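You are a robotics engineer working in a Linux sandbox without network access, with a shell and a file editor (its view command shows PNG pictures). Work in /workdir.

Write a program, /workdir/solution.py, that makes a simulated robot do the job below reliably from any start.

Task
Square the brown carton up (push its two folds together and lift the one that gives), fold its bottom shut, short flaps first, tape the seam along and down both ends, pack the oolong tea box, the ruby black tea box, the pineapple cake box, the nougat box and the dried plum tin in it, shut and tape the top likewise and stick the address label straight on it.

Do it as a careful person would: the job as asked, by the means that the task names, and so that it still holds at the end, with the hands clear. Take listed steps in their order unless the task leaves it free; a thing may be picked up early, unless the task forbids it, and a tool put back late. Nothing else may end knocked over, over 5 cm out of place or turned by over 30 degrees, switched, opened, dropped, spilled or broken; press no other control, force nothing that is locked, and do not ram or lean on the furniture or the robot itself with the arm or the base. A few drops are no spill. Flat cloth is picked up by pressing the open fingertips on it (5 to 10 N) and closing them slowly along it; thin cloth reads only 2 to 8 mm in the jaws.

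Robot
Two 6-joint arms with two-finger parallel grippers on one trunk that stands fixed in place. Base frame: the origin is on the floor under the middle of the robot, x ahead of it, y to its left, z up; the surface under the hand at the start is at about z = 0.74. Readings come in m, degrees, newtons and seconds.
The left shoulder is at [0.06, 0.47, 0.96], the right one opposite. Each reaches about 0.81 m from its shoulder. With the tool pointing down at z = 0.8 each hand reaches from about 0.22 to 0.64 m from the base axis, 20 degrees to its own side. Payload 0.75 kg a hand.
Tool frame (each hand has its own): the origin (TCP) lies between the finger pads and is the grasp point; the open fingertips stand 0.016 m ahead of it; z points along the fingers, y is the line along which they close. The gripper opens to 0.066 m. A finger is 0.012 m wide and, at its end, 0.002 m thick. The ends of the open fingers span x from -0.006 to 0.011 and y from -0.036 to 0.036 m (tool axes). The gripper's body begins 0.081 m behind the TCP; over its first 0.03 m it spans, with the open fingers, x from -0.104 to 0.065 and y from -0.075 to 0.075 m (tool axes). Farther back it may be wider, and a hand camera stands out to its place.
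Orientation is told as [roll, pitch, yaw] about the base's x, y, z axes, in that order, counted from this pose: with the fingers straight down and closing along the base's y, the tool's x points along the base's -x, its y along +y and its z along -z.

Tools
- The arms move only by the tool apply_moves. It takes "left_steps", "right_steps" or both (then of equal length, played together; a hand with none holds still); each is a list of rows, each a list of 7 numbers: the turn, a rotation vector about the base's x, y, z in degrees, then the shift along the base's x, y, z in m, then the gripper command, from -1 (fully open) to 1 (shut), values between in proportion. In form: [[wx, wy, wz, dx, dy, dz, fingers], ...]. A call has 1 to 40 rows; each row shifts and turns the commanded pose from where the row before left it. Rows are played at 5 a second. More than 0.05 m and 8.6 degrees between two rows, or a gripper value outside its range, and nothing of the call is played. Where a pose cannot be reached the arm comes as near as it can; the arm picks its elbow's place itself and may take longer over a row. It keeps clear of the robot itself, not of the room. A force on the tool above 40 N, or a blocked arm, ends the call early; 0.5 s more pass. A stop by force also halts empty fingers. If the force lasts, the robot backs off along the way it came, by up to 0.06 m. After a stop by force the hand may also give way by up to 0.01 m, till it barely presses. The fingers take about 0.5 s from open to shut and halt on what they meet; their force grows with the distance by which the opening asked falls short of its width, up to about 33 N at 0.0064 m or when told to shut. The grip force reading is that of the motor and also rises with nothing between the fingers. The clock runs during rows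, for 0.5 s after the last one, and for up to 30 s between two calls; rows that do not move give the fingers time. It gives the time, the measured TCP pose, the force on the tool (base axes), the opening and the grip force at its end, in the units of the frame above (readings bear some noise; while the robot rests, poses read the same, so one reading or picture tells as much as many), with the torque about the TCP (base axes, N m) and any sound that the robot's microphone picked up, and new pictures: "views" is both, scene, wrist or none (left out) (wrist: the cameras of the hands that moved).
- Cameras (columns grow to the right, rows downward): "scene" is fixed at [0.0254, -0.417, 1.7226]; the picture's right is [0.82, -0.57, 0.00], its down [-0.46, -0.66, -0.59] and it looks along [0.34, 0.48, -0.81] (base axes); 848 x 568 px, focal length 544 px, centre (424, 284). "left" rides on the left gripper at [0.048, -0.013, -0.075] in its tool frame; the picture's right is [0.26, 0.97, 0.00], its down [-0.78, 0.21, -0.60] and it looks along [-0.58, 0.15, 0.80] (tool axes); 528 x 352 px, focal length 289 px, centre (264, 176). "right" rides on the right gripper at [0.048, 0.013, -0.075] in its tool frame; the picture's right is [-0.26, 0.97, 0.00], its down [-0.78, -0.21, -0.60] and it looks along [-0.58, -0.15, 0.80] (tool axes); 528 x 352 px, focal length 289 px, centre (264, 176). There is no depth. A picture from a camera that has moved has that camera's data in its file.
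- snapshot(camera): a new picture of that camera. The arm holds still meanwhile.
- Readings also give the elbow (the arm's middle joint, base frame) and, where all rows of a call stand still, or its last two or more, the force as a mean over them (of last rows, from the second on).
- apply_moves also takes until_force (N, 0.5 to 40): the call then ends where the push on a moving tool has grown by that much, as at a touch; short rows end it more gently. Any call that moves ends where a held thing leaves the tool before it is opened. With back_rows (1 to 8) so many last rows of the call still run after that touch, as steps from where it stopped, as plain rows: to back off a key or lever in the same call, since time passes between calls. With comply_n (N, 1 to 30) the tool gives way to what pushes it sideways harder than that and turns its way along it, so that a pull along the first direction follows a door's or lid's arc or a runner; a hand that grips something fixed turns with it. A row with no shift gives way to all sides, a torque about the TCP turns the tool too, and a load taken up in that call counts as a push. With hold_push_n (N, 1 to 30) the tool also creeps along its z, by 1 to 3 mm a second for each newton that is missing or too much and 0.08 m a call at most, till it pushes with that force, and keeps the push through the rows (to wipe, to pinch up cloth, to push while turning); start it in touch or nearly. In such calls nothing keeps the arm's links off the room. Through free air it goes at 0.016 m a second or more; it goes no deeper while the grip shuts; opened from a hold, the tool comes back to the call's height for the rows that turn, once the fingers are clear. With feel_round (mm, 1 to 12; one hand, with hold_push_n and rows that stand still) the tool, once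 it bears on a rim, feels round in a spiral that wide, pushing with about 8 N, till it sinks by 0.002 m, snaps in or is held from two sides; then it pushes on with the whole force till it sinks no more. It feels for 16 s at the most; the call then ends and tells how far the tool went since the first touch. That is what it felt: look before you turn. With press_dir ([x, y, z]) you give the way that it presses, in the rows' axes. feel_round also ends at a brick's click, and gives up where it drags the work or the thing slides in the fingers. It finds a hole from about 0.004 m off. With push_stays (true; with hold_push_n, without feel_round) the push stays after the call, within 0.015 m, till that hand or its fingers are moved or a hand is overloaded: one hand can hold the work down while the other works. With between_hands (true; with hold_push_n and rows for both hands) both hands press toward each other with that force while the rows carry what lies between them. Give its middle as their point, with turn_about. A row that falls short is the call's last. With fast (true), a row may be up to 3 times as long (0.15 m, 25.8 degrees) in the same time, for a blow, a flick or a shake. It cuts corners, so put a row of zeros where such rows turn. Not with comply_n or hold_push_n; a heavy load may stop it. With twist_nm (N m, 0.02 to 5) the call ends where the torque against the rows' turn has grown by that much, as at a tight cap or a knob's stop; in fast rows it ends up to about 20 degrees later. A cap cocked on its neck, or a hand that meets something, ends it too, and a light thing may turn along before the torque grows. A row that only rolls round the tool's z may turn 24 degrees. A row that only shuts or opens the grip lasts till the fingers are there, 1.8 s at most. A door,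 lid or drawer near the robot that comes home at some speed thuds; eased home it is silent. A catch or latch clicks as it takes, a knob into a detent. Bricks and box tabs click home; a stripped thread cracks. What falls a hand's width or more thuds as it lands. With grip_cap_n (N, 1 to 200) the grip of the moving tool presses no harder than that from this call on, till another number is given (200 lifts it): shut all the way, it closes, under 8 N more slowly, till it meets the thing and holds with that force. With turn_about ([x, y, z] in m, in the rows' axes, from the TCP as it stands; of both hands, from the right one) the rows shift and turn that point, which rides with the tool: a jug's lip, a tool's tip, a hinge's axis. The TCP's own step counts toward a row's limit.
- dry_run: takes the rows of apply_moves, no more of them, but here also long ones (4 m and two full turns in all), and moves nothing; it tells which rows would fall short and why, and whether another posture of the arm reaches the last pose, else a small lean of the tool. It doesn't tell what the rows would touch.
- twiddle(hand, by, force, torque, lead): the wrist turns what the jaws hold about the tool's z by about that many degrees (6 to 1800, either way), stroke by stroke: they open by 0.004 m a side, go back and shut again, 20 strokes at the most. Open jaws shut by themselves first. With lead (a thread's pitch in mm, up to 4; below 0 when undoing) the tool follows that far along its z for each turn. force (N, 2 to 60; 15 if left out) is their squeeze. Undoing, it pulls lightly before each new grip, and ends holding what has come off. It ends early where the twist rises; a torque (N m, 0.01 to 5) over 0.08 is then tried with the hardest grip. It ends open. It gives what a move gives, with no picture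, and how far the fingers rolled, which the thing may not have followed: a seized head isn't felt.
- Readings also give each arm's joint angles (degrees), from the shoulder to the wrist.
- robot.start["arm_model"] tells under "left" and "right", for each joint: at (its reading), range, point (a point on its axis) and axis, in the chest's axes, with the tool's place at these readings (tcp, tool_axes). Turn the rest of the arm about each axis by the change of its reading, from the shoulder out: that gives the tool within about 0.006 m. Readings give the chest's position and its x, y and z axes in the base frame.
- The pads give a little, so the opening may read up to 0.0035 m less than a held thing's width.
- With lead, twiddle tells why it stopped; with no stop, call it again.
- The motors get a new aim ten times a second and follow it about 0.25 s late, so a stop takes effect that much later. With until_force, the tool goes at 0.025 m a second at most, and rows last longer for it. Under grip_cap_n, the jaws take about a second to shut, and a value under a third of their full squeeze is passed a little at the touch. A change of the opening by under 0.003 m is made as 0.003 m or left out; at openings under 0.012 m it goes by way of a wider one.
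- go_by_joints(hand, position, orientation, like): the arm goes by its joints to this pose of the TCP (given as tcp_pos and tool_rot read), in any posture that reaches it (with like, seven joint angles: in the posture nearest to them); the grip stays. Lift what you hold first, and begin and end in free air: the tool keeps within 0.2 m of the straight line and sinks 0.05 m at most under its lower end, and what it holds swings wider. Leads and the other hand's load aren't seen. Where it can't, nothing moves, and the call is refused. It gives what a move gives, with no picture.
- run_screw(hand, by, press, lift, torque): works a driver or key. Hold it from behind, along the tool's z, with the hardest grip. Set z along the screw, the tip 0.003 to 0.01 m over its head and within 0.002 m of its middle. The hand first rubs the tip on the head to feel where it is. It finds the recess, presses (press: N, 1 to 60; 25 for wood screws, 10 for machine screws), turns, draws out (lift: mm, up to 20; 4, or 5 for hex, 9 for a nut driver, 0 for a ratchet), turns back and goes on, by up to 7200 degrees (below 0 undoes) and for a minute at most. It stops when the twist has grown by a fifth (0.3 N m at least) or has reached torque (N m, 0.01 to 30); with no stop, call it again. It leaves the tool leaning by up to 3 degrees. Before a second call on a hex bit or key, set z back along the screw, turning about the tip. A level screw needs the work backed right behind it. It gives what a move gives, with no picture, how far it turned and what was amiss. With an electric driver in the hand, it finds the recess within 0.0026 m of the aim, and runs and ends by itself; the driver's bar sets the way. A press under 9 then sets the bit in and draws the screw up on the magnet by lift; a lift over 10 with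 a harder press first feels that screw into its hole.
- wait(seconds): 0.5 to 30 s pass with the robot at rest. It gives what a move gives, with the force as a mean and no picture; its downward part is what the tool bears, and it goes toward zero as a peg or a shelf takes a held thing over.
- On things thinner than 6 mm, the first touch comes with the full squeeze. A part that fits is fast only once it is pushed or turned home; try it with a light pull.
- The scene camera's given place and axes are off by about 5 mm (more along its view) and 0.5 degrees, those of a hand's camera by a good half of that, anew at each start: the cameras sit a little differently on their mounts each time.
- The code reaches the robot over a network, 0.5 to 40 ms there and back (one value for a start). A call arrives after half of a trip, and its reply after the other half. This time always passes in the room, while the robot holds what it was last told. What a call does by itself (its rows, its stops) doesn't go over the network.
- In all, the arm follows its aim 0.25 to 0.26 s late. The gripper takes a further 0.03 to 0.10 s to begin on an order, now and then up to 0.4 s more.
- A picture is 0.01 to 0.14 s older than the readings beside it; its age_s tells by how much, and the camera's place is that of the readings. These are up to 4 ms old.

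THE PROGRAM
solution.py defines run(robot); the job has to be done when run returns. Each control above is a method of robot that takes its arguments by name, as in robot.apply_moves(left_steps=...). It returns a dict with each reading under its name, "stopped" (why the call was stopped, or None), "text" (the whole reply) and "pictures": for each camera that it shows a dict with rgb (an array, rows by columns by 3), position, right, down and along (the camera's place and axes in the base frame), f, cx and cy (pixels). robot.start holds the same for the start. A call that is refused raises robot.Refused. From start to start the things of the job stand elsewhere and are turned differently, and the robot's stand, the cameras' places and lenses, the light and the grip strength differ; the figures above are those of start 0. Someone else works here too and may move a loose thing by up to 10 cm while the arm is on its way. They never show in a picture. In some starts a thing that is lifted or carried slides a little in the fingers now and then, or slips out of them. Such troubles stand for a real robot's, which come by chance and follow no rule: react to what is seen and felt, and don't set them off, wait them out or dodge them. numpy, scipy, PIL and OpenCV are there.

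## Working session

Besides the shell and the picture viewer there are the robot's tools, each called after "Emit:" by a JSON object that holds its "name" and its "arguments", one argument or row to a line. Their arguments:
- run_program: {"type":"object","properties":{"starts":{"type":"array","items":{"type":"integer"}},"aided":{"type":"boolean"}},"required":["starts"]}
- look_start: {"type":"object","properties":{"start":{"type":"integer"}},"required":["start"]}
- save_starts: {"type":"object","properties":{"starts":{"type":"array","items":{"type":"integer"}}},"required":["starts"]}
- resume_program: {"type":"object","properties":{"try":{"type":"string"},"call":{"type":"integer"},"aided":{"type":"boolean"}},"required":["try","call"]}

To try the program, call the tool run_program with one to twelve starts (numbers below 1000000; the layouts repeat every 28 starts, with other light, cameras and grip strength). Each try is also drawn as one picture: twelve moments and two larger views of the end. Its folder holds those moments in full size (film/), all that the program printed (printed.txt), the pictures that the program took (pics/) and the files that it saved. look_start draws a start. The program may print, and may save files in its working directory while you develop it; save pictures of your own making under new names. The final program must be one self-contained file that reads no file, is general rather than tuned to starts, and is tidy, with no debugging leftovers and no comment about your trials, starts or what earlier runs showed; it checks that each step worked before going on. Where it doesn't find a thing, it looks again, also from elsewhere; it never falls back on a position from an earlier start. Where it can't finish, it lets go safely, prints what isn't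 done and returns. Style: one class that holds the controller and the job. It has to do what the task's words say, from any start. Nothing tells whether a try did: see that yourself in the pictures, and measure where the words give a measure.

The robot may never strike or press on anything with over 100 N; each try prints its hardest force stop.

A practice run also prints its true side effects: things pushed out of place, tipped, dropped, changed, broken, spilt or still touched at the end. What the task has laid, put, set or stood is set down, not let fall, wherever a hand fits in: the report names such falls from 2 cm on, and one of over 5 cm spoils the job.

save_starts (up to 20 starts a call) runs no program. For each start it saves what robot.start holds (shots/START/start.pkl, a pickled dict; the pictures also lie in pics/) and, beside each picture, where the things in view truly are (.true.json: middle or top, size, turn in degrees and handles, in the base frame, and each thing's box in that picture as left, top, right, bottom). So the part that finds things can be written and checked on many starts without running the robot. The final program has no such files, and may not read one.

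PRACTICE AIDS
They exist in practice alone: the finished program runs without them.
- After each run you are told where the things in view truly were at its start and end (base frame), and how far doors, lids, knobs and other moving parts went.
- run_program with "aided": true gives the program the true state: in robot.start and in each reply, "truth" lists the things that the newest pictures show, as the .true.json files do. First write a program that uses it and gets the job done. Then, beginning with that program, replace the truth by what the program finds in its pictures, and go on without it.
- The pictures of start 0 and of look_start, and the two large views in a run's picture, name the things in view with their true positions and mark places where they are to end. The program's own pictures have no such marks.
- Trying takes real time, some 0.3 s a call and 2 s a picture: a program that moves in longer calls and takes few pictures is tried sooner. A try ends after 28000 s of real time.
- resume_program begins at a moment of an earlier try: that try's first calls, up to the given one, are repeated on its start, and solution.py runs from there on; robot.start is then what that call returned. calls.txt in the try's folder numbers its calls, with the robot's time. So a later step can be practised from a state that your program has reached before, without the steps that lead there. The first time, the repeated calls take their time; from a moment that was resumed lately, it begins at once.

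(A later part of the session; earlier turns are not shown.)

```bash
cd /workdir; ls; wc -l src/*.py dev/built.py; cat build.sh; cat dev/drv_main.py
```

```text
build.sh
crop.py
dev
last.sh
mont.py
pics
runs
shots
show.sh
solution.py
src
start0
v
   257 src/a_head.py
    96 src/b_vision.py
   216 src/b_wfit.py
   305 src/c_ctl.py
   223 src/d_square.py
   293 src/e_fold.py
   265 src/f_pack.py
    49 src/g_work.py
  1704 dev/built.py
  3408 total
#!/bin/bash
cd /workdir; cat $(ls src/*.py | sort) > dev/built.py
import sys; sys.path.insert(0,'/workdir/dev')
from run import *
def run(robot):
    drive(robot,dict(closed=2,closed2=2,labelled=2))
```

```bash
cd /workdir; cat src/a_head.py src/b_vision.py
```

```text
"""Erects a flat carton, tapes its bottom, packs it, tapes its top and labels it."""
import contextlib
import functools
import itertools
import re

import cv2
import numpy as np
from scipy import sparse
from scipy.optimize import least_squares
from scipy.spatial.transform import Rotation

HANDS = ("left", "right")
SIDE = {"left": 1, "right": -1}
X, Y, Z = np.eye(3)
TABLE = 0.74

# Arm: link lengths, joint ranges, and the lag of its soft joints (degrees).
UPPER_ARM = np.array([0.06, 0.0, 0.3])
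FOREARM = 0.3
HAND = 0.1998
STRETCH = 0.597
LOW = np.array([-175.0, -104, 2, -175, -105, -175])
HIGH = np.array([175.0, 70, 178, 175, 126, 175])
FRICTION = np.array([0.22, 0.43, 0.50, 0.32, 0.25, 0.27])
FRICTION_PER_NM = np.array([0, 0.085, 0, 0, 0, 0])
SAG_PER_NM = np.array([0, 0.17, 0.09, 0.53, 0.47, 0])
YIELD_PER_NM = np.array([0.36, 0.36, 0.36, 0.8, 0.8, 0.8])
OPEN = 0.066

# Postures of the left arm (mirrored for the right one) that show each joint's error to its camera.
SURVEY = np.array([(15, -30, 145, -105, 45, -95), (-50, 5, 60, -20, 85, -70), (25, 15, 115, -75, 110, -5),
                   (-55, -35, 145, 35, 25, -30), (20, 5, 140, -90, 105, 40), (-55, 5, 65, 30, 105, 55),
                   (25, 10, 110, -60, 90, 85), (-55, 0, 50, 30, 85, 145), (-50, -40, 140, 95, 45, 40),
                   (-45, 15, 55, -10, 80, -80)], float)
# How far the cameras' mounts (left, right, scene: degrees, m) and the joints' zeros (degrees) may be off.
SPREAD = np.r_[np.repeat([0.25, 0.003, 0.25, 0.003, 0.5, 0.006], 3), [1.2, 0.4, 0.5, 2.5, 1.5, 1.8] * 2]
REST = np.array([-5, -25, 115, 0, 90, -5], float)
MIRROR = np.array([-1, 1, 1, -1, 1, -1])

# Carton: half its inner length and width, its card, and the heights of its walls and flaps.
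HALF_LENGTH, HALF_WIDTH, CARD, WALL, FLAP, LEG = 0.11, 0.075, 0.0035, 0.101, 0.075, 0.0755
FLAT = 2.0
END = HALF_LENGTH + CARD

# Tape gun, in its own frame: where its handle is held, and its nose on the table. Its roller's radius.
GRIP, NOSE, ROLLER = np.array([-0.2246, 0.0323, 0]), np.array([0.008, 0, -0.029]), 0.012
# How far it can tilt between the jaws (degrees), and how deep the roller is aimed into the card beyond that.
PLAY, PRESS = 6.5, 0.016
# Where the roller is aimed to press on the carton's shut face (height), and on its ends (distance from its middle).
DECK, SIDING = ROLLER - PRESS, END + ROLLER - 0.011
# How far the laden wrist lets the roller stray sideways, per degree of the gun's slope.
FLEX = 0.0003

# The colour of the table, by which each camera is balanced.
TABLE_COLOUR = np.array([163, 190, 167])
# Ranges of hue, saturation and brightness.
COLOURS = {"card": (20, 43, 0.24, 0.7, 0.14, 1), "red": (-12, 13, 0.4, 1, 0.14, 1), "pink": (-50, 6, 0.14, 0.38, 0.35, 1),
           "green": (75, 175, 0.2, 1, 0.2, 0.56), "yellow": (35, 62, 0.55, 1, 0.25, 1), "blue": (200, 245, 0.25, 1, 0.2, 1),
           "scarlet": (-12, 13, 0.28, 1, 0.14, 1), "maroon": (-14, 12, 0.4, 1, 0.04, 1), "amber": (17, 38, 0.6, 1, 0.25, 1),
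           "white": (0, 360, 0, 0.09, 0.58, 1), "table": (80, 185, 0.085, 0.28, 0.4, 1)}
# The goods: colour, length, width, height, and place in the carton.
GOODS = {"oolong tea box": ("green", (0.09, 0.052, 0.038), (0.043, -0.056)),
         "ruby black tea box": ("red", (0.09, 0.052, 0.038), (0.043, 0.054)),
         "pineapple cake box": ("yellow", (0.068, 0.052, 0.034), (-0.042, -0.07)),
         "nougat box": ("pink", (0.068, 0.052, 0.034), (-0.042, 0.006)),
         "dried plum tin": ("blue", (0.055, 0.055, 0.038), (-0.04, 0.075))}
# The height of the board that they stand on, and how far above that they are carried.
BOARD, CARRY = TABLE + 0.007, 0.18


class Trouble(Exception):
    """A step did not work out."""


class Doubt(Trouble):
    """A step's result is not confirmed, but the job can go on without it."""


def vec(*values):
    return np.array(values, float)


def unit(v):
    v = np.asarray(v, float)
    return v / np.linalg.norm(v, axis=-1, keepdims=True)


def sin(degrees):
    return np.sin(np.radians(degrees))


def cos(degrees):
    return np.cos(np.radians(degrees))


def wrap(degrees, period=360):
    return (degrees + period / 2) % period - period / 2


def pose(position=(0, 0, 0), axes=None):
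    T = np.eye(4)
    T[:3, 3] = position
    if axes is not None:
        T[:3, :3] = axes
    return T


def shift(x=0.0, y=0.0, z=0.0):
    return pose((x, y, z))


def turn(axis, degrees):
    x, y, z = axis
    K = np.array([[0, -z, y], [z, 0, -x], [-y, x, 0]])
    return pose(axes=np.eye(3) + sin(degrees) * K + (1 - cos(degrees)) * K @ K)


def turn_about(point, axis, degrees):
    return pose(point) @ turn(axis, degrees) @ pose(-np.asarray(point))


def inverse(T):
    return pose(-T[:3, :3].T @ T[:3, 3], T[:3, :3].T)


def apply(T, points):
    return np.asarray(points, float) @ T[:3, :3].T + T[:3, 3]


def yaw_of(T):
    return np.degrees(np.arctan2(T[1, 0], T[0, 0]))


def difference(A, B):
    """Turn (rotation vector, degrees) and shift that lead from pose A to pose B."""
    rotation = Rotation.from_matrix(B[:3, :3] @ A[:3, :3].T).as_rotvec(degrees=True)
    return np.r_[rotation, B[:3, 3] - A[:3, 3]]


def advanced(A, step):
    return pose(A[:3, 3] + step[3:], Rotation.from_rotvec(step[:3], degrees=True).as_matrix() @ A[:3, :3])


def tool(point, along, camera, depth=0.0):
    """Hand pose with the fingers pointing `along`, the camera's side toward `camera`,
    and the point `depth` ahead of the TCP at `point`."""
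    z = unit(along)
    y = unit(np.cross(z, camera))
    return pose(np.asarray(point) - depth * z, np.column_stack([np.cross(y, z), y, z]))


def tip(point, along, camera, press=None):
    """Hand pose with the fingers' end at `point`, or with its leading edge there when moving along `press`."""
    T = tool(point, along, camera, 0.016) @ shift(x=-0.0025)
    return T if press is None else pose(-0.0085 * abs(T[:3, 0] @ press) * press) @ T


def bearing(azimuth, pitch):
    """The direction at this azimuth, pitched down."""
    return vec(cos(azimuth) * cos(pitch), sin(azimuth) * cos(pitch), -sin(pitch))


DOWN = tool((0, 0, 0), -Z, -X)


def links(hand, q):
    """TCP pose, and each joint's axis and a point on it."""
    shoulder = shift(0.06, 0.47 * SIDE[hand], 0.96) @ turn(Z, q[0])
    elbow = shoulder @ turn(Y, q[1]) @ pose(UPPER_ARM) @ turn(Y, q[2])
    wrist = elbow @ shift(z=FOREARM) @ turn(Z, q[3])
    tcp = wrist @ turn(Y, q[4]) @ turn(Z, q[5]) @ shift(z=HAND)
    axes = np.array([Z, shoulder[:3, 1], shoulder[:3, 1], elbow[:3, 2], wrist[:3, 1], tcp[:3, 2]])
    return tcp, axes, np.array([T[:3, 3] for T in (shoulder, shoulder, elbow, wrist, wrist, wrist)])


def forward(hand, q):
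    return links(hand, q)[0]


def mirrored(hand, q):
    """The hand's joint angles that match these of the left one."""
    return q if hand == "left" else q * MIRROR


def postures(hand, T):
    """The two wrist postures for a TCP pose, and how much nearer it is than full stretch."""
    w = T[:3, 3] - HAND * T[:3, 2] - (0.06, 0.47 * SIDE[hand], 0.96)
    upper = np.linalg.norm(UPPER_ARM)
    crank = np.degrees(np.arctan2(UPPER_ARM[0], UPPER_ARM[2]))
    bend = np.degrees(np.arccos(np.clip((w @ w - upper ** 2 - FOREARM ** 2) / (2 * upper * FOREARM), -1, 1)))
    lift = np.degrees(np.arctan2(np.hypot(w[0], w[1]), w[2])
                      - np.arctan2(FOREARM * sin(bend), upper + FOREARM * cos(bend)))
    arm = [np.degrees(np.arctan2(w[1], w[0])), lift - crank, bend + crank]
    M = inverse(turn(Z, arm[0]) @ turn(Y, lift + bend)) @ T
    a, b, c = np.degrees([np.arctan2(M[1, 2], M[0, 2]), np.arccos(np.clip(M[2, 2], -1, 1)),
                          np.arctan2(M[2, 1], -M[2, 0])])
    return [vec(*arm, a, b, c), vec(*arm, wrap(a + 180), -b, wrap(c + 180))], STRETCH - np.linalg.norm(w)


def follow(hand, q, path):
    """Joint angles along closely spaced poses, and the least room that the joints keep (degrees)."""
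    angles, room = [], 90.0
    for T in path:
        options, slack = postures(hand, T)
        q = min((q + wrap(o - q) for o in options), key=lambda o: np.abs(o - q).sum())
        room = min(room, (q - LOW).min(), (HIGH - q).min(), slack * 1000)
        angles.append(q)
    return angles, room


def subdivide(start, goals, step=0.02, angle=5.0):
    path = []
    for goal in goals:
        d = difference(start, goal)
        n = int(max(np.linalg.norm(d[:3]) / angle, np.linalg.norm(d[3:]) / step)) + 1
        path += [advanced(start, d * k / n) for k in range(1, n + 1)]
        start = goal
    return path


def over_ledge(T):
    """How far (mm) the hand and its wrist keep from the ledge that carries the arms."""
    corners = apply(T, [(x, y, -0.1) for x in (-0.022, 0.022) for y in (-0.075, 0.075)])[:, ::2]
    wrist = np.linalg.norm(np.maximum(apply(T, -HAND * Z)[::2] - (0.14, 0.8), 0))
    return 1000 * min((corners - (0.19, 0.823)).max(1).min(), wrist - 0.072)


def room_along(hand, q, path):
    """The least room along a path from the angles q. A straight wrist and the ledge count as limits, too."""
    path = subdivide(forward(hand, q), path)
    angles, room = follow(hand, q, path)
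    return min(room, np.abs(np.array(angles)[:, 4]).min() - 6, *map(over_ledge, path))


def best_posture(hand, path):
    """The posture at the path's first pose that keeps the most room along the path, and that room."""
    return max(((q, room_along(hand, q, path)) for q in postures(hand, path[0])[0]), key=lambda pair: pair[1])


def easiest(hand, options, path_for, q=None, ample=12):
    """The first of the options whose path leaves the arm ample room, or else the one that leaves the most.
    The arm starts from the angles q, or else in the posture that suits the path."""
    def room(path):
        return best_posture(hand, path)[1] if q is None else room_along(hand, q, path)

    return max(options, key=lambda option: min(room(path_for(option)), ample))


def gravity_torques(hand, q):
    tcp, axes, points = links(hand, q)
    masses = [(1, (points[1] + points[2]) / 2, 0.8), (2, (points[2] + points[3]) / 2, 0.8),
              (4, apply(tcp, (0, 0, -0.16)), 0.4), (5, apply(tcp, (-0.012, 0, -0.105)), 0.6)]
    return sum((np.cross(at - points, -9.8 * kg * Z) * axes).sum(1) * (np.arange(6) <= last)
               for last, at, kg in masses)


# ---------------------------------------------------------------------- cameras
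# A view is a dict: rgb, pose (camera to base), f and centre (pixels).


def camera_pose(picture):
    axes = np.column_stack([picture["right"], picture["down"], picture["along"]])
    return pose(picture["position"], Rotation.from_matrix(axes).as_matrix())


def project(view, points):
    """Pixels of points, and their depth."""
    local = apply(inverse(view["pose"]), points)
    return view["centre"] + view["f"] * local[..., :2] / np.maximum(local[..., 2:], 0.01), local[..., 2]


def sight(view, pixels):
    """Directions in which pixels look."""
    flat = (np.asarray(pixels, float) - view["centre"]) / view["f"]
    return unit(np.concatenate([flat, np.ones_like(flat[..., :1])], -1) @ view["pose"][:3, :3].T)


def feature_tracks(views):
    """Features seen in three or more views: each sighting's view, feature and pixel."""
    sift, pixels, marks = cv2.SIFT_create(1500, contrastThreshold=0.02), [], []
    for view in views:
        lit = cv2.dilate(view["rgb"].max(2), np.ones((9, 9))) > 90
        keys, found = sift.detectAndCompute(cv2.cvtColor(view["rgb"], cv2.COLOR_RGB2GRAY), np.uint8(lit))
        pixels.append(np.array([key.pt for key in keys]) - 0.25)
        marks.append(np.sqrt(found / found.sum(1, keepdims=True)))
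    first, pairs = np.cumsum([0] + [len(p) for p in pixels]), []
    for i, j in itertools.combinations(range(len(views)), 2):
        likeness = marks[i] @ marks[j].T
        a, b = np.arange(len(likeness)), likeness.argmax(1)
        second, best = np.partition(likeness, -2, 1)[:, -2:].T
        across = unit(np.cross(sight(views[i], pixels[i]), views[j]["pose"][:3, 3] - views[i]["pose"][:3, 3]))
        keep = ((likeness.argmax(0)[b] == a) & (1 - best < 0.6 * (1 - second))
                & (np.abs((across * sight(views[j], pixels[j][b])).sum(1)) < 0.2)
                & (np.linalg.norm(pixels[i] - pixels[j][b], axis=1) > 6))
        a, b = a[keep], b[keep]
        if len(a) >= 12:
            flat = [(pixels[k][n] - views[k]["centre"]) / views[k]["f"] for k, n in ((i, a), (j, b))]
            agree = cv2.findEssentialMat(*flat, np.eye(3), cv2.RANSAC, 0.999, 0.0035)[1]
            if agree is not None and agree.sum() >= 12:
                pairs.append(np.c_[first[i] + a, first[j] + b][agree.ravel() > 0])
    if not pairs:
        raise Trouble("the cameras find nothing to calibrate on")
    pairs = np.concatenate(pairs)
    graph = sparse.coo_matrix((np.ones(len(pairs)), tuple(pairs.T)), shape=(first[-1], first[-1]))
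    feature = sparse.csgraph.connected_components(graph, directed=False)[1]
    keep = np.bincount(feature)[feature] >= 3
    seen_in = np.repeat(np.arange(len(views)), np.diff(first))
    return seen_in[keep], np.unique(feature[keep], return_inverse=True)[1], np.concatenate(pixels)[keep]


def bundle(views, cameras, spread):
    """Bundle adjustment of the errors (zero, give or take `spread`) that `cameras` turns into the views' poses."""
    seen_in, feature, pixels = feature_tracks(views)
    f = np.array([view["f"] for view in views])[seen_in, None]
    flat = (pixels - np.array([view["centre"] for view in views])[seen_in]) / f
    n, errors = len(views), np.zeros(len(spread))
    per_feature = sparse.csr_matrix((np.ones(len(feature)), (feature, np.arange(len(feature)))))
    play = np.tile([0.08, 0.08, 0.08, 0.0006, 0.0006, 0.0006], n)
    wobble, poses = np.zeros(6 * n), cameras(errors)
    basis = np.array([np.concatenate([difference(a, b) for a, b in zip(poses, cameras(0.1 * step))])
                      for step in np.diag(spread)]).T / 0.1
    basis = np.c_[basis, np.diag(play)]
    for scale in (30, 30, 20, 15, 10, 7, 5, 3, 2, 1.5, 1, 1, 0.8, 0.8, 0.8, 0.8):
        poses = np.array([advanced(T, w) for T, w in zip(cameras(errors), wobble.reshape(n, 6))])[seen_in]
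        axes, eyes = poses[:, :3, :3], poses[:, :3, 3]
        if scale == 30:
            rays = unit(np.einsum("nij,nj->ni", axes, np.c_[flat, np.ones(len(flat))]))
            off = np.eye(3) - rays[:, :, None] * rays[:, None, :]
            points = np.linalg.solve((per_feature @ off.reshape(-1, 9)).reshape(-1, 3, 3) + 1e-6 * np.eye(3),
                                     (per_feature @ np.einsum("nij,nj->ni", off, eyes))[..., None])[..., 0]
        offset = points[feature] - eyes
        local = np.einsum("nji,nj->ni", axes, offset)
        depth = np.maximum(local[:, 2:], 0.05)
        miss = (local[:, :2] / depth - flat) * f
        weight = (local[:, 2:] > 0.15) / scale / (1 + (miss ** 2).sum(1, keepdims=True) / scale ** 2)
        by_point = axes.transpose(0, 2, 1)[:, :2] - (local[:, :2] / depth)[:, :, None] * axes[:, None, :, 2]
        by_point *= (weight * f / depth)[:, :, None]
        by_view = np.zeros((len(feature), 2, n, 6))
        by_view[np.arange(len(feature)), :, seen_in] = np.dstack(
            [np.radians(np.cross(by_point, offset[:, None])), -by_point])
        rows = np.dstack([by_view.reshape(-1, 2, 6 * n), (weight * miss)[:, :, None]])
        mixed = (per_feature @ (by_point.transpose(0, 2, 1) @ rows).reshape(len(rows), -1)).reshape(len(points), 3, -1)
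        own = (per_feature @ (by_point.transpose(0, 2, 1) @ by_point).reshape(-1, 9)).reshape(-1, 3, 3)
        solved = np.linalg.solve(own + np.eye(3) * (10 + 1e-5 * np.einsum("nii->n", own))[:, None, None], mixed)
        normal = np.tensordot(rows, rows, ((0, 1), (0, 1))) - np.tensordot(mixed, solved, ((0, 1), (0, 1)))
        step = -np.linalg.solve(basis.T @ normal[:-1, :-1] @ basis + np.eye(basis.shape[1]),
                                basis.T @ normal[:-1, -1] + np.r_[errors / spread, wobble / play])
        points -= solved @ np.r_[basis @ step, 1]
        errors, wobble = errors + spread * step[:len(spread)], wobble + play * step[len(spread):]
    return errors
```

```bash
cd /workdir; cat src/c_ctl.py
```

```text
class Job:
    """The controller and the job. Poses are true ones; the joints' zero errors are taken out here."""

    def __init__(self, robot):
        self.robot = robot
        self.reading = robot.start
        self.zero = {hand: np.zeros(6) for hand in HANDS}
        self.trim = {hand: np.zeros(6) for hand in HANDS}
        self.heading = {hand: np.zeros(6) for hand in HANDS}
        self.opening = {hand: OPEN for hand in HANDS}
        self.sent = {hand: self.read_pose(hand) for hand in HANDS}
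        self.plan = {hand: self.joints(hand) for hand in HANDS}
        self.mount, self.gains, self.heard, self.adrift = {}, {}, [], set(HANDS)
        self.load, self.origin, self.label_place = dict.fromkeys(HANDS), {}, None
        self.legs = self.bent = self.tacked = self.gun_used = False

    # ------------------------------------------------------------------ motion

    def call(self, name, **arguments):
        try:
            reply = getattr(self.robot, name)(**arguments)
        except self.robot.Refused as refusal:
            raise Trouble(str(refusal)) from refusal
        if "time_s" in reply:
            self.reading = reply
            self.heard += re.findall(r"\w+", "".join(re.findall(r"heard:(.*)", reply["text"])))
        return reply

    @staticmethod
    def joint_signs(hand):
        return MIRROR if hand == "left" else np.ones(6)

    def read_pose(self, hand):
        rotation = Rotation.from_euler("xyz", self.reading[hand + "_tool_rot"], degrees=True)
        return pose(self.reading[hand + "_tcp_pos"], rotation.as_matrix() @ DOWN[:3, :3])

    def joints(self, hand):
        rough = np.delete(self.reading[hand + "_joint angles"], 2) * self.joint_signs(hand)
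        fine = follow(hand, rough, [self.read_pose(hand)])[0][0]
        return (fine if np.abs(fine - rough).max() < 1 else rough) + self.zero[hand]

    def where(self, hand):
        return forward(hand, self.joints(hand))

    def aim(self, hand):
        return forward(hand, self.plan[hand])

    def lag(self, hand):
        return self.where(hand)[:3, 3] - self.aim(hand)[:3, 3]

    def width(self, hand):
        return self.reading[hand + "_gripper_width"]

    def command(self, hand, q, previous):
        """The pose to ask for so that the soft, rubbing joints come to rest at the angles q."""
        moving = np.abs(q - previous) > 0.01
        self.heading[hand] = np.where(moving, np.sign(q - previous), self.heading[hand])
        torque = gravity_torques(hand, q)
        lead = self.heading[hand] * (FRICTION + FRICTION_PER_NM * np.abs(torque)) - SAG_PER_NM * torque
        return forward(hand, q - self.zero[hand] + lead + self.trim[hand])

    def pressing(self, hand, T, force):
        """The pose to go to so that the fingers' end, held back at T, presses with this force."""
        q = follow(hand, self.plan[hand], subdivide(self.aim(hand), [T]))[0][-1]
        _, axes, points = links(hand, q)
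        return forward(hand, q + YIELD_PER_NM * (np.cross(axes, apply(T, 0.016 * Z) - points) @ force))

    def move(self, left=None, right=None, speed=0.12, spin=30.0, dwell=0, **options):
        """Takes the hands through their poses in step."""
        goals = {hand: [g] if isinstance(g, np.ndarray) else list(g)
                 for hand, g in zip(HANDS, (left, right)) if g is not None}
        paths = {hand: [self.aim(hand)] for hand in goals}
        for leg in range(max(map(len, goals.values()))):
            starts = {hand: path[-1] for hand, path in paths.items()}
            steps = {hand: difference(starts[hand], g[min(leg, len(g) - 1)]) for hand, g in goals.items()}
            seconds = max(max(np.linalg.norm(s[:3]) / spin, np.linalg.norm(s[3:]) / speed) for s in steps.values())
            n = int(5 * seconds) + 1
            for hand, path in paths.items():
                path += [advanced(starts[hand], steps[hand] * k / n) for k in range(1, n + 1)]
        angles = {}
        for hand, path in paths.items():
            angles[hand], room = follow(hand, self.plan[hand], path[1:])
            if room < -3:
                raise Trouble(f"the {hand} hand cannot reach")
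            angles[hand] += angles[hand][-1:] * dwell
        self.play(angles, **options)

    def play(self, angles, **options):
        """Plays joint angles as rows, splitting what is too long for one row."""
        marks = {hand: [(self.sent[hand], self.plan[hand])] for hand in angles}
        for row in zip(*angles.values()):
            row = {hand: (marks[hand][-1][1], q) for hand, q in zip(angles, row)}
            for part in np.linspace(0, 1, 2 + int(max(np.abs(b - a).max() for a, b in row.values()) / 12))[1:]:
                ends = {hand: a + part * (b - a) for hand, (a, b) in row.items()}
                starts = {hand: marks[hand][-1] for hand in row}
                steps = {hand: difference(starts[hand][0], self.command(hand, q, starts[hand][1]))
                         for hand, q in ends.items()}
                n = 1 + int(max(max(np.linalg.norm(s[:3]) / 8.4, np.linalg.norm(s[3:]) / 0.049) for s in steps.values()))
                for hand, q in ends.items():
                    marks[hand] += [(advanced(starts[hand][0], steps[hand] * k / n), q) for k in range(1, n + 1)]
        for first in range(0, len(next(iter(marks.values()))) - 1, 40):
            parts = {hand: m[first:first + 41] for hand, m in marks.items()}
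            rows = {hand + "_steps": [[*difference(a[0], b[0]).tolist(), 1 - 2 * self.opening[hand] / OPEN]
                                      for a, b in zip(part, part[1:])] for hand, part in parts.items()}
            reply = self.call("apply_moves", **rows, **options)
            for hand, part in parts.items():
                self.sent[hand], self.plan[hand] = part[-1]
                if f"({hand} hand): the held thing left" in (reply["stopped"] or ""):
                    self.load[hand] = None
            short = {hand for hand in parts if f"{hand} hand out of reach" in reply["text"]}
            self.adrift |= short
            astray = [hand for hand in parts if np.abs(self.joints(hand) - self.plan[hand]).max() > 40
                      or hand in short and np.linalg.norm(self.lag(hand)) > 0.03]
            if reply["stopped"] or astray:
                for hand in parts:
                    self.sent[hand], self.plan[hand] = self.read_pose(hand), self.joints(hand)
                raise Trouble(reply["stopped"] or f"the {astray[0]} hand is out of reach")

    def settle(self, *hands, at=(0, 0, 0), within=0.002):
        """Trims the commands until this point of hands in free air rests where it is meant to."""
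        for _ in range(3):
            off = [hand for hand in hands if np.linalg.norm(apply(self.where(hand), at) - apply(self.aim(hand), at)) > within]
            if not off:
                return
            for hand in off:
                error = np.clip(self.plan[hand] - self.joints(hand), -2, 2)
                lagging = (error * self.heading[hand] >= 0) | (np.abs(error) < 0.1)
                self.trim[hand] = self.trim[hand] + np.where(lagging, error, 0.5 * error)
                self.heading[hand] = np.where(lagging, self.heading[hand], np.sign(error))
            self.play({hand: [self.plan[hand]] for hand in off})
            hands = [hand for hand in hands if hand not in self.adrift]

    def descend(self, hand, T, depth):
        """Lowers the open fingers to T, and makes sure on the way, at this much short of it, that nothing is in their way."""
        self.move(**{hand: T @ shift(z=-depth)}, speed=0.05)
        if self.lag(hand)[2] > 0.008:
            raise Trouble("the fingers came down on something")
        self.move(**{hand: T}, speed=0.05)

    def touch_down(self, poses):
        """Lowers the fingers until they meet the table, about at these poses. Returns how much higher they meet it."""
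        falling = poses
        for height in np.arange(0.008, -0.006, -0.0015):
            self.move(**{hand: shift(z=height) @ T for hand, T in falling.items()}, speed=0.04)
            falling = {hand: T for hand, T in falling.items() if self.reading[hand + "_force"][2] < 6}
            if not falling:
                break
        return {hand: self.where(hand)[2, 3] - T[2, 3] for hand, T in poses.items()}

    def jaws(self, left=None, right=None, **options):
        openings = {hand: o for hand, o in zip(HANDS, (left, right)) if o is not None}
        self.opening.update(openings)
        self.play({hand: [self.plan[hand]] * 3 for hand in openings}, **options)

    def swing(self, hand, q):
        """Goes by the joints to the angles q."""
        self.trim[hand] = np.zeros(6)
        goal = self.command(hand, q, self.plan[hand])
        euler = Rotation.from_matrix(goal[:3, :3] @ DOWN[:3, :3].T).as_euler("xyz", degrees=True)
        self.call("go_by_joints", hand=hand, position=goal[:3, 3].tolist(), orientation=euler.tolist(),
                  like=np.insert(q * self.joint_signs(hand), 2, 0).tolist())
        self.sent[hand], self.plan[hand] = goal, q
        self.adrift.discard(hand)

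    def refresh(self, hand):
        """Drops the trim of a hand in free air, and makes its command known again if a row was cut short."""
        self.trim[hand] = np.zeros(6)
        if hand in self.adrift:
            with contextlib.suppress(Trouble):
                self.swing(hand, self.plan[hand])

    def glide(self, left=None, right=None, **options):
        """Takes the arms evenly to these joint angles (the right arm's are given as the left one's mirror image)."""
        goals = {hand: mirrored(hand, q) for hand, q in zip(HANDS, (left, right)) if q is not None}
        n = 2 + int(max(np.abs(q - self.plan[hand]).max() for hand, q in goals.items()) / 8)
        self.play({hand: [*np.linspace(self.plan[hand], q, n)[1:], q, q] for hand, q in goals.items()}, **options)

    def travel(self, left=None, right=None):
        """Takes the hands through free air to their paths' first poses, in postures that suit the rest."""
        straight = {}
        for hand, path in zip(HANDS, (left, right)):
            if path is not None:
                self.refresh(hand)
                q, most = best_posture(hand, path)
                if room_along(hand, self.plan[hand], path) > min(6, most - 1):
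                    straight[hand] = path[0]
                    continue
                try:
                    self.swing(hand, q)
                except Trouble:
                    self.swing(hand, mirrored(hand, REST))
                    self.swing(hand, np.r_[mirrored(hand, REST)[:3], q[3:]])
                    self.glide(**{hand: mirrored(hand, q)})
        if straight:
            self.move(**straight, speed=0.2, spin=38)

    def park(self, *hands):
        self.travel(**{hand: [forward(hand, mirrored(hand, REST))] for hand in hands})

    def withdraw(self, hands=HANDS):
        """Lets go of the carton, lifts the hands with what they carry, and takes up their commands anew."""
        for hand in hands:
            with contextlib.suppress(Trouble):
                if not self.load[hand] and self.opening[hand] == 0 and self.width(hand) > 0.0008:
                    self.jaws(**{hand: min(self.width(hand) + 0.012, OPEN)})
        for hand in hands:
            T, q = self.aim(hand), self.plan[hand]
            back = T if self.load[hand] or T[2, 2] < -0.8 else T @ shift(z=-0.05)
            rise = max(0.02, (1.12 if self.load[hand] == "tape gun" else 1.02) - back[2, 3])
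            ways = [[start, pose(part * rise * Z - inward * bearing(q[0], 0)) @ start]
                    for part in (1, 0.7, 0.4) for inward in (0, 0.04, 0.08) for start in (back, T)]
            with contextlib.suppress(Trouble):
                self.move(**{hand: easiest(hand, ways, list, q)}, speed=0.08)
            with contextlib.suppress(Trouble):
                self.swing(hand, self.plan[hand] - (0, 3 + 130 * max(0, 1 - self.aim(hand)[2, 3]), 0, 0, 0, 0))

    # ------------------------------------------------------------------ seeing

    def view(self, camera):
        picture = self.call("snapshot", camera=camera)["pictures"][camera]
        if camera not in self.mount:
            carrier = self.read_pose(camera) if camera in HANDS else pose()
            self.mount[camera] = inverse(carrier) @ camera_pose(picture)
        view = dict(camera=camera, rgb=balanced(picture["rgb"], self.gains.get(camera, np.ones(3))), f=picture["f"],
                    pose=self.mount[camera], centre=vec(picture["cx"], picture["cy"]) - 0.5)
        if camera in HANDS:
            view.update(joints=self.joints(camera), pose=self.where(camera) @ self.mount[camera])
        return view

    def survey(self):
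        self.glide(REST, REST)
        views = []
        for k in range(len(SURVEY)):
            self.glide(SURVEY[k], SURVEY[k ^ 1])
            views += [self.view(hand) for hand in HANDS]
        self.glide(REST, REST)
        return views + [self.view("scene")]

    def calibrate(self, views):
        """Finds the joints' zero errors and the cameras' true places from pictures of the room."""
        def unpack(errors):
            parts = errors.reshape(5, 6)
            return (dict(zip(HANDS, parts[3:])),
                    {name: advanced(self.mount[name], e) for name, e in zip((*HANDS, "scene"), parts)})

        def cameras(errors):
            zero, mount = unpack(errors)
            return [forward(v["camera"], v["joints"] + zero[v["camera"]]) @ mount[v["camera"]]
                    if "joints" in v else mount["scene"] for v in views]

        errors = bundle(views, cameras, SPREAD)
        gains = {camera: balance([view for view in views if view["camera"] == camera]) for camera in self.mount}
        for view, T in zip(views, cameras(errors)):
            view.update(pose=T, rgb=balanced(view["rgb"], gains[view["camera"]]))
        self.gains = {camera: self.gains.get(camera, 1) * gain for camera, gain in gains.items()}
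        zero, self.mount = unpack(errors)
        for hand in HANDS:
            self.zero[hand], self.plan[hand] = self.zero[hand] + zero[hand], self.plan[hand] + zero[hand]

    def watching(self, hand, target, distance, pitch, swerve=0):
        """A pose from which the hand's camera sees the target clear of the fingers."""
        azimuth = np.degrees(np.arctan2(target[1] - 0.47 * SIDE[hand], target[0] - 0.06)) + swerve
        along, right = bearing(azimuth, pitch - 10), bearing(azimuth + 90, 0)
        camera = pose(target - distance * bearing(azimuth, pitch), np.column_stack([right, np.cross(along, right), along]))
        return camera @ inverse(self.mount[hand])

    def looks(self, target, hands=HANDS, distance=0.45):
        """Yields more and more views of the target, from ever new places. The right hand keeps out of the scene's view."""
        views = []
        for pitch, swerve, more in ((54, 0, 0), (64, 25, -0.03), (48, -25, 0.03)):
            poses = {}
            for hand, back in itertools.product(hands, (2, 1, 0)):
                aside = swerve if hand == "left" else 25 - swerve
                path = [self.watching(hand, target, distance + more + 0.03 * back, pitch - 7 * back, aside)]
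                if best_posture(hand, path)[1] > 3:
                    poses[hand] = path
            if poses:
                self.opening.update({hand: OPEN for hand in poses if not self.load[hand]})
                self.travel(**poses)
                self.jaws(**{hand: self.opening[hand] for hand in poses})
            views = views + [self.view(camera) for camera in (*poses, "scene")]
            yield views

    def locate(self, name, looks, colours, shape, guess, spread, within=0.003, least=0.5):
        """Fits the shape to views, taking further ones until it fits well and its first values are certain."""
        for more, views in enumerate(looks):
            for widen in (1, 2.5, 5)[:2 + more]:
                values, share, doubt = max((fit(views, colours, shape, guess, widen * np.array(spread), search)
                                            for search in (False, True)), key=lambda found: found[1])
                if share > least and doubt[:2].max() < within:
                    return values
        raise Trouble(f"the {name} is not to be seen")

    def approach(self, place, hovering, see):
        """Hovers by a thing and looks again, until it lies where it was last seen. Returns its pose."""
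        for _ in range(4):
            poses = hovering(place)
            self.move(**poses)
            self.settle(*poses)
            before, place = place, see([[self.view(camera) for camera in (*poses, "scene")]], place)
            if np.linalg.norm(difference(before, place)[3:]) < 0.008:
                return place
            self.move(**{hand: shift(z=0.03) @ T for hand, T in poses.items()})
        raise Trouble("the thing does not stay where it is seen")
```

```bash
cd /workdir; cat src/d_square.py src/g_work.py
```

```text
    # ------------------------------------------------------------------ the job: finding the things

    def get_ready(self):
        views = self.survey()
        self.calibrate(views)
        middle = vec(0.45, 0.05, TABLE)

        def again(target):
            return itertools.chain([views], self.looks(target))

        flat = carton(FLAT, [0] * 4, True)
        x, y, yaw = self.locate("carton", again(middle), ["card"], lambda p: moved(lying(*p, FLAT), flat),
                                (0.47, 0.1, 0), (0.12, 0.2, 25))
        self.edge = self.locate("table's edge", again(middle), ["table"],
                                lambda p: [block((p[0], 0.7), (y - 0.5, y + 0.4), (TABLE,))], [x - 0.2], [0.07], least=0.1)[0]
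        self.gun_home = self.see_gun(again(vec(x, y - 0.37, TABLE)), placed(x + 0.15, y - 0.42, 0), 0.1)
        self.lane, self.stock, self.feeder = y - HALF_WIDTH, vec(x - 0.01, y + 0.26, BOARD), placed(x - 0.02, y - 0.54, 0, 0.815)
        self.box, self.skew, self.lean = placed(x, y, yaw), FLAT, {}

    def see_lying_carton(self, looks=None, guess=None):
        guess = self.box if guess is None else guess
        x, y, yaw, self.skew = self.locate(
            "carton", looks or self.looks(apply(guess, (0, -0.06, TABLE + 0.03))), ["card"],
            lambda p: moved(lying(*p), carton(p[3], [0] * 4, True)),
            (*guess[:2, 3], yaw_of(guess), self.skew), (0.05, 0.05, 10, 2 if self.skew < 5 else 15),
            least=0.5 if self.skew < 5 else 0.42)
        self.box = placed(x, y, yaw)
        return self.box

    def see_carton(self, looks=None, loose=12, skew=90):
        """Updates the standing carton's place, skew and upper flaps."""
        x, y = self.box[:2, 3]
        found = self.locate("carton", looks or self.looks(vec(x, y, self.top() - 0.02)), ["card"],
                            lambda p: moved(placed(*p[:3], TABLE), carton(p[3], p[4:], self.legs)),
                            (x, y, yaw_of(self.box), skew, *self.flaps), (0.025, 0.025, 8, loose / 2 if self.legs else 1, *[loose] * 4),
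                            least=0.3 if min(self.flaps) < -20 else 0.45)
        self.box, self.skew, self.flaps = placed(*found[:3]), found[3], found[4:]

    def see_gun(self, looks, guess, spread=0.05):
        def rest(x, y, yaw, error=0.0):
            return placed(x, y, yaw, TABLE + 0.029 + error) @ pose(-GRIP)

        found = self.locate("tape gun", looks, ["scarlet"], lambda p: gun(rest(*p), roll=False),
                            (*apply(guess, GRIP)[:2], yaw_of(guess), 0), (spread, spread, 20, 0.004), least=0.5)
        return rest(*found[:3])

    def top(self):
        """The height of the shut flaps' outer face."""
        return TABLE + WALL + (LEG + 0.002 if self.legs else 0.004)

    # ------------------------------------------------------------------ the job: squaring up

    def drag(self, point, place):
        """Presses two fingertips on this point of the carton and drags it to place."""
        def path(pitch):
            return [box @ tip(point + height * Z, bearing(-90, pitch), -Z, -Z)
                    for box, height in ((self.box, 0.08), (self.box, 0), (place, 0), (place, 0.08))]

        above, on, there, off = path(easiest("left", (55, 45, 36, 28), path))
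        self.opening["left"] = OPEN
        self.travel(left=[above, on, there])
        self.move(left=shift(z=0.015) @ on)
        self.touch_down(dict(left=on))
        self.move(left=shift(z=self.aim("left")[2, 3] - on[2, 3]) @ there, speed=0.05)
        self.move(left=off)
        self.box = place

    def fetch_carton(self):
        """Drags the lying carton back if it has got too near the robot, too far aside or askew."""
        home = placed(self.edge + 0.21, self.lane + HALF_WIDTH, 0)
        if self.box[0, 3] < 0.4 or abs(self.box[1, 3] - home[1, 3]) > 0.06 or abs(yaw_of(self.box)) > 15:
            self.drag(vec(0, 0.06 - 2 * HALF_WIDTH * cos(self.skew), TABLE + 0.008 + 1.7 * HALF_WIDTH * sin(self.skew)), home)
            self.see_lying_carton()

    def open_out(self):
        """Pushes the flat carton's folds together and lifts the right one until the walls stand."""
        low, floor = vec(-0.02, HALF_LENGTH, TABLE + CARD), dict.fromkeys(HANDS, 0.0)

        def finger(hand, point, lean):
            return self.box @ pose(point + floor[hand] * Z) @ turn(Y, -15) @ tip((0, 0, 0), bearing(-90 * SIDE[hand], 90 - lean), -X)

        def diagonal(angle):
            return vec(0, -2 * HALF_LENGTH - 2 * HALF_WIDTH * cos(angle), 2 * HALF_WIDTH * sin(angle))

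        def pushing(angle, force, aside=0.0):
            push = self.box[:3, :3] @ unit(diagonal(angle)) * force
            fold = low + (0, -np.interp(angle, (56, 66, 80), (0.006, 0.085, 0.1)), 0)
            rise, lean = np.interp(angle, (48, 56, 90), (-0.001, 0.008, 0.018)), np.interp(angle, (48, 98), (22, 52))
            left = finger("left", fold + (0, 0.002 + aside, rise), lean)
            right = finger("right", fold + diagonal(angle) - (0, 0.004 + aside, 0.005 + 0.005 * sin(angle)), 10)
            return dict(left=self.pressing("left", left, push * (1, 1, 0) - 0.15 * force * Z * (angle < 30)),
                        right=self.pressing("right", right, -push))

        def span():
            return np.linalg.norm(apply(self.where("left"), 0.016 * Z) - apply(self.where("right"), 0.016 * Z))

        def beside(height):
            return dict(left=finger("left", low + (0, 0.011, height - 0.002), 10),
                        right=finger("right", low + (0, diagonal(FLAT)[1] - 0.019, height - 0.002), 5))

        self.see_lying_carton()
        if self.skew > 24:
            return
        self.fetch_carton()
        self.opening.update(left=0, right=0)
        self.travel(**{hand: [T, beside(0)[hand]] for hand, T in beside(0.12).items()})
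        self.approach(self.box, lambda _: beside(0.033), self.see_lying_carton)
        floor.update(self.touch_down(beside(0)))
        angle = start = FLAT if self.skew < 6 else self.skew
        force = 0
        with contextlib.suppress(Trouble):
            for force in (2, 11):
                self.move(**pushing(start, force), speed=0.04)
            force *= 32 / np.clip(max(np.linalg.norm(self.reading[hand + "_force"]) for hand in HANDS), 18.5, 22)
            self.move(**pushing(start, force), speed=0.03)
            extra = span() - np.linalg.norm(diagonal(start))
            for angle in (a for a in (14, 26, 38, 48, 56, 66, 78, 88, 98) if a > start):
                for _ in range(3):
                    self.move(**pushing(angle, force), speed=0.05)
                    excess = span() - extra - np.linalg.norm(diagonal(angle))
                    force = np.clip(force + 300 * excess, 5, 25 if angle < 50 else 18)
                    if excess < 0.005:
                        break
                if excess > 0.015:
                    break
        for back, part in ((88, 0.9), (78, 0.8), (66, 0.6), (56, 0.4), (48, 0.2), (38, 0)):
            if back < angle:
                self.move(**pushing(back, force * part), speed=0.07)
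        self.move(**{hand: [T, shift(z=0.14) @ T] for hand, T in pushing(np.clip(angle - 20, start, 28), 0, 0.012).items()}, speed=0.08)
        self.box, self.skew = self.box @ shift(y=-0.02), max(start, 0.43 * angle)
        self.see_lying_carton()
        if self.skew < 24:
            raise Trouble("the carton did not give")

    @staticmethod
    def pinching(hand, box, skew, lean):
        """The pose that pinches a long upper flap of the carton, whose foot has this pose."""
        along = np.interp(lean, (28, 57), (0.058, 0.035)) - HALF_WIDTH * cos(skew)
        point = SIDE[hand] * vec(HALF_WIDTH * sin(skew) + CARD / 2, along, 0)
        return box @ tool(point + (LEG + WALL + FLAP - 0.024) * Z, bearing(-90 * SIDE[hand], 90 - lean), SIDE[hand] * Y)

    def stand_up(self):
        """Takes the opened carton by its back bottom flap and stands it on its top flaps."""
        if self.legs:
            return self.see_carton(skew=self.skew + 7)
        if self.lean:
            self.see_lying_carton()
        self.fetch_carton()
        skew, depth = self.skew, HALF_WIDTH * sin(self.skew) + CARD
        start = lying(*self.box[:2, 3], yaw_of(self.box), skew) @ shift(x=-depth)
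        goal = placed(self.edge + 0.13, np.clip(0.02, self.lane - 0.06, self.lane + 0.02), 0, TABLE) @ shift(x=-depth)
        step = difference(start @ turn(Y, 90), shift(x=-0.03) @ goal)
        upright = turn_about(apply(goal, (2 * depth, 0, LEG + WALL)), Y, 12)

        def tipped(angle, lift, lean):
            part = max(0, angle - 20) / 70
            foot = shift(z=lift) @ advanced(start @ turn(Y, 90), step * part) @ turn(Y, angle - 90) @ shift(x=depth)
            return self.pinching("left", foot, skew, lean)

        def path(lean):
            stops = ((0, 0.032, 0.13, 35), (0, 0.032, 0.018, 35), (0, 0, 0.004, 33), (14, 0, 0, 24))
            entering = [pose(tipped(angle, 0, lean)[:3, 3] + out * start[:3, 2] + up * Z, tipped(pitch, 0, lean)[:3, :3])
                        for angle, out, up, pitch in stops]
            standing = self.pinching("left", goal @ shift(depth, 0, 0.001), skew, lean)
            return [*entering, *(tipped(angle, 0.016 + angle / 9000, lean) for angle in range(24, 80, 11)),
                    *(shift(x, 0, z) @ upright @ standing for x, z in ((-0.03, 0.02), (-0.015, 0.005))), standing]

        self.lean["left"] = easiest("left", (28, 33, 38, 44, 52), path)
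        way = path(self.lean["left"])
        self.opening["left"] = OPEN
        self.park("right")
        self.travel(left=way)
        self.move(left=shift(z=0.03) @ way[1])
        self.settle("left")
        self.move(left=way[1:4], speed=0.06)
        self.jaws(left=0)
        if not 0.0008 < self.width("left") < 0.012:
            raise Trouble("the fingers missed the carton's flap")
        self.move(left=way[4:], speed=0.08, spin=22)
        self.box, self.legs, self.flaps = placed(*goal[:2, 3], 0) @ shift(x=depth), True, np.zeros(4)
        self.see_carton(self.looks(apply(self.box, (self.top() - 0.02) * Z), ["right"]), skew=skew + 7)

    def overbend(self, to, place):
        """Shears the standing carton past square, so that it springs back to square, and sets it at place."""
        def pins(hand, lean):
            skews = [*np.linspace(self.skew, to, 10), *np.linspace(to, 90, 5)[1:]]
            poses = [self.pinching(hand, shift(z=TABLE + 0.002) @ box, skew, lean)
                     for box, skew in [*zip(itertools.repeat(self.box), skews), (place, 90)]]
            return [shift(0, 0.06 * SIDE[hand], 0.075) @ poses[0], *poses, shift(z=0.08) @ poses[-1]]

        def through(part, **options):
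            self.move(**{hand: pins(hand, self.lean[hand])[part] for hand in HANDS}, **options)

        free = [hand for hand in HANDS if self.opening[hand] > 0]
        for hand in free:
            self.lean[hand], self.opening[hand] = easiest(hand, (40, 46, 34, 52), lambda lean: pins(hand, lean)), 0.05
        self.travel(**{hand: pins(hand, self.lean[hand]) for hand in free})
        through(slice(1, 2), speed=0.08)
        self.jaws(left=0, right=0)
        if not all(0.0008 < self.width(hand) < 0.012 for hand in HANDS):
            raise Trouble("the fingers missed the carton's flaps")
        through(slice(2, 11), speed=0.07, dwell=10)
        through(slice(11, 16), speed=0.07)
        self.settle(*HANDS, within=0.004)
        self.jaws(left=0.025, right=0.025)
        through(slice(16, 17), speed=0.1)
        self.box = place
        self.see_carton(loose=20)

    def square_up(self):
        """Overbends the carton, by as much as it sprang back before, until it stays square."""
        spring = 55
        for within in (3.5, 4.5, 6, 7):
            to = 90 + spring * np.sign(90 - self.skew)
            self.overbend(to, self.folding_place())
            if abs(self.skew - 90) < within:
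                return
            spring = min(abs(to - self.skew), 74)
        raise Trouble("the carton does not stay square")

    def folding_place(self):
        return placed(max(0.385, self.edge + 0.1), np.clip(0.04, self.lane - 0.07, self.lane + 0.08), 0)


    # ------------------------------------------------------------------ the job as a whole

    def steps(self):
        return {"getting ready": self.get_ready, "opening the carton out": self.open_out, "standing it up": self.stand_up,
                "squaring it up": self.square_up, "closing its bottom": self.close, "turning it over": self.turn_over,
                "spreading its top flaps": self.spread_flaps,
                **{f"packing the {name}": functools.partial(self.pack, name) for name in GOODS},
                "closing its top": self.close, "labelling it": self.label}

    def attempt(self, step, hands=HANDS):
        """Does the step. After a trouble it withdraws these hands and begins the step again."""
        for last in (False, False, False, True):
            try:
                return step()
            except Trouble as trouble:
                if last:
                    raise
                print("trying again:", trouble)
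                self.withdraw(hands)

    def let_go(self):
        """Puts down what the hands still carry, and takes them away."""
        self.withdraw()
        for hand in HANDS:
            with contextlib.suppress(Trouble):
                if self.load[hand] == "tape gun":
                    self.put_gun_back()
                elif self.load[hand]:
                    self.move(**{hand: [shift(z=CARRY) @ self.origin[hand], self.origin[hand]]}, speed=0.08)
                    self.load[hand] = None
        self.withdraw()

    def work(self):
        steps, undone = self.steps(), []
        for number, (name, step) in enumerate(steps.items()):
            try:
                self.attempt(step)
            except Trouble as trouble:
                undone.append(f"{name} ({trouble})")
                self.let_go()
                if not isinstance(trouble, Doubt):
                    undone += list(steps)[number + 1:]
                    break
        print("Not done: " + "; ".join(undone) if undone else "The job is done.")


def run(robot):
    Job(robot).work()
```

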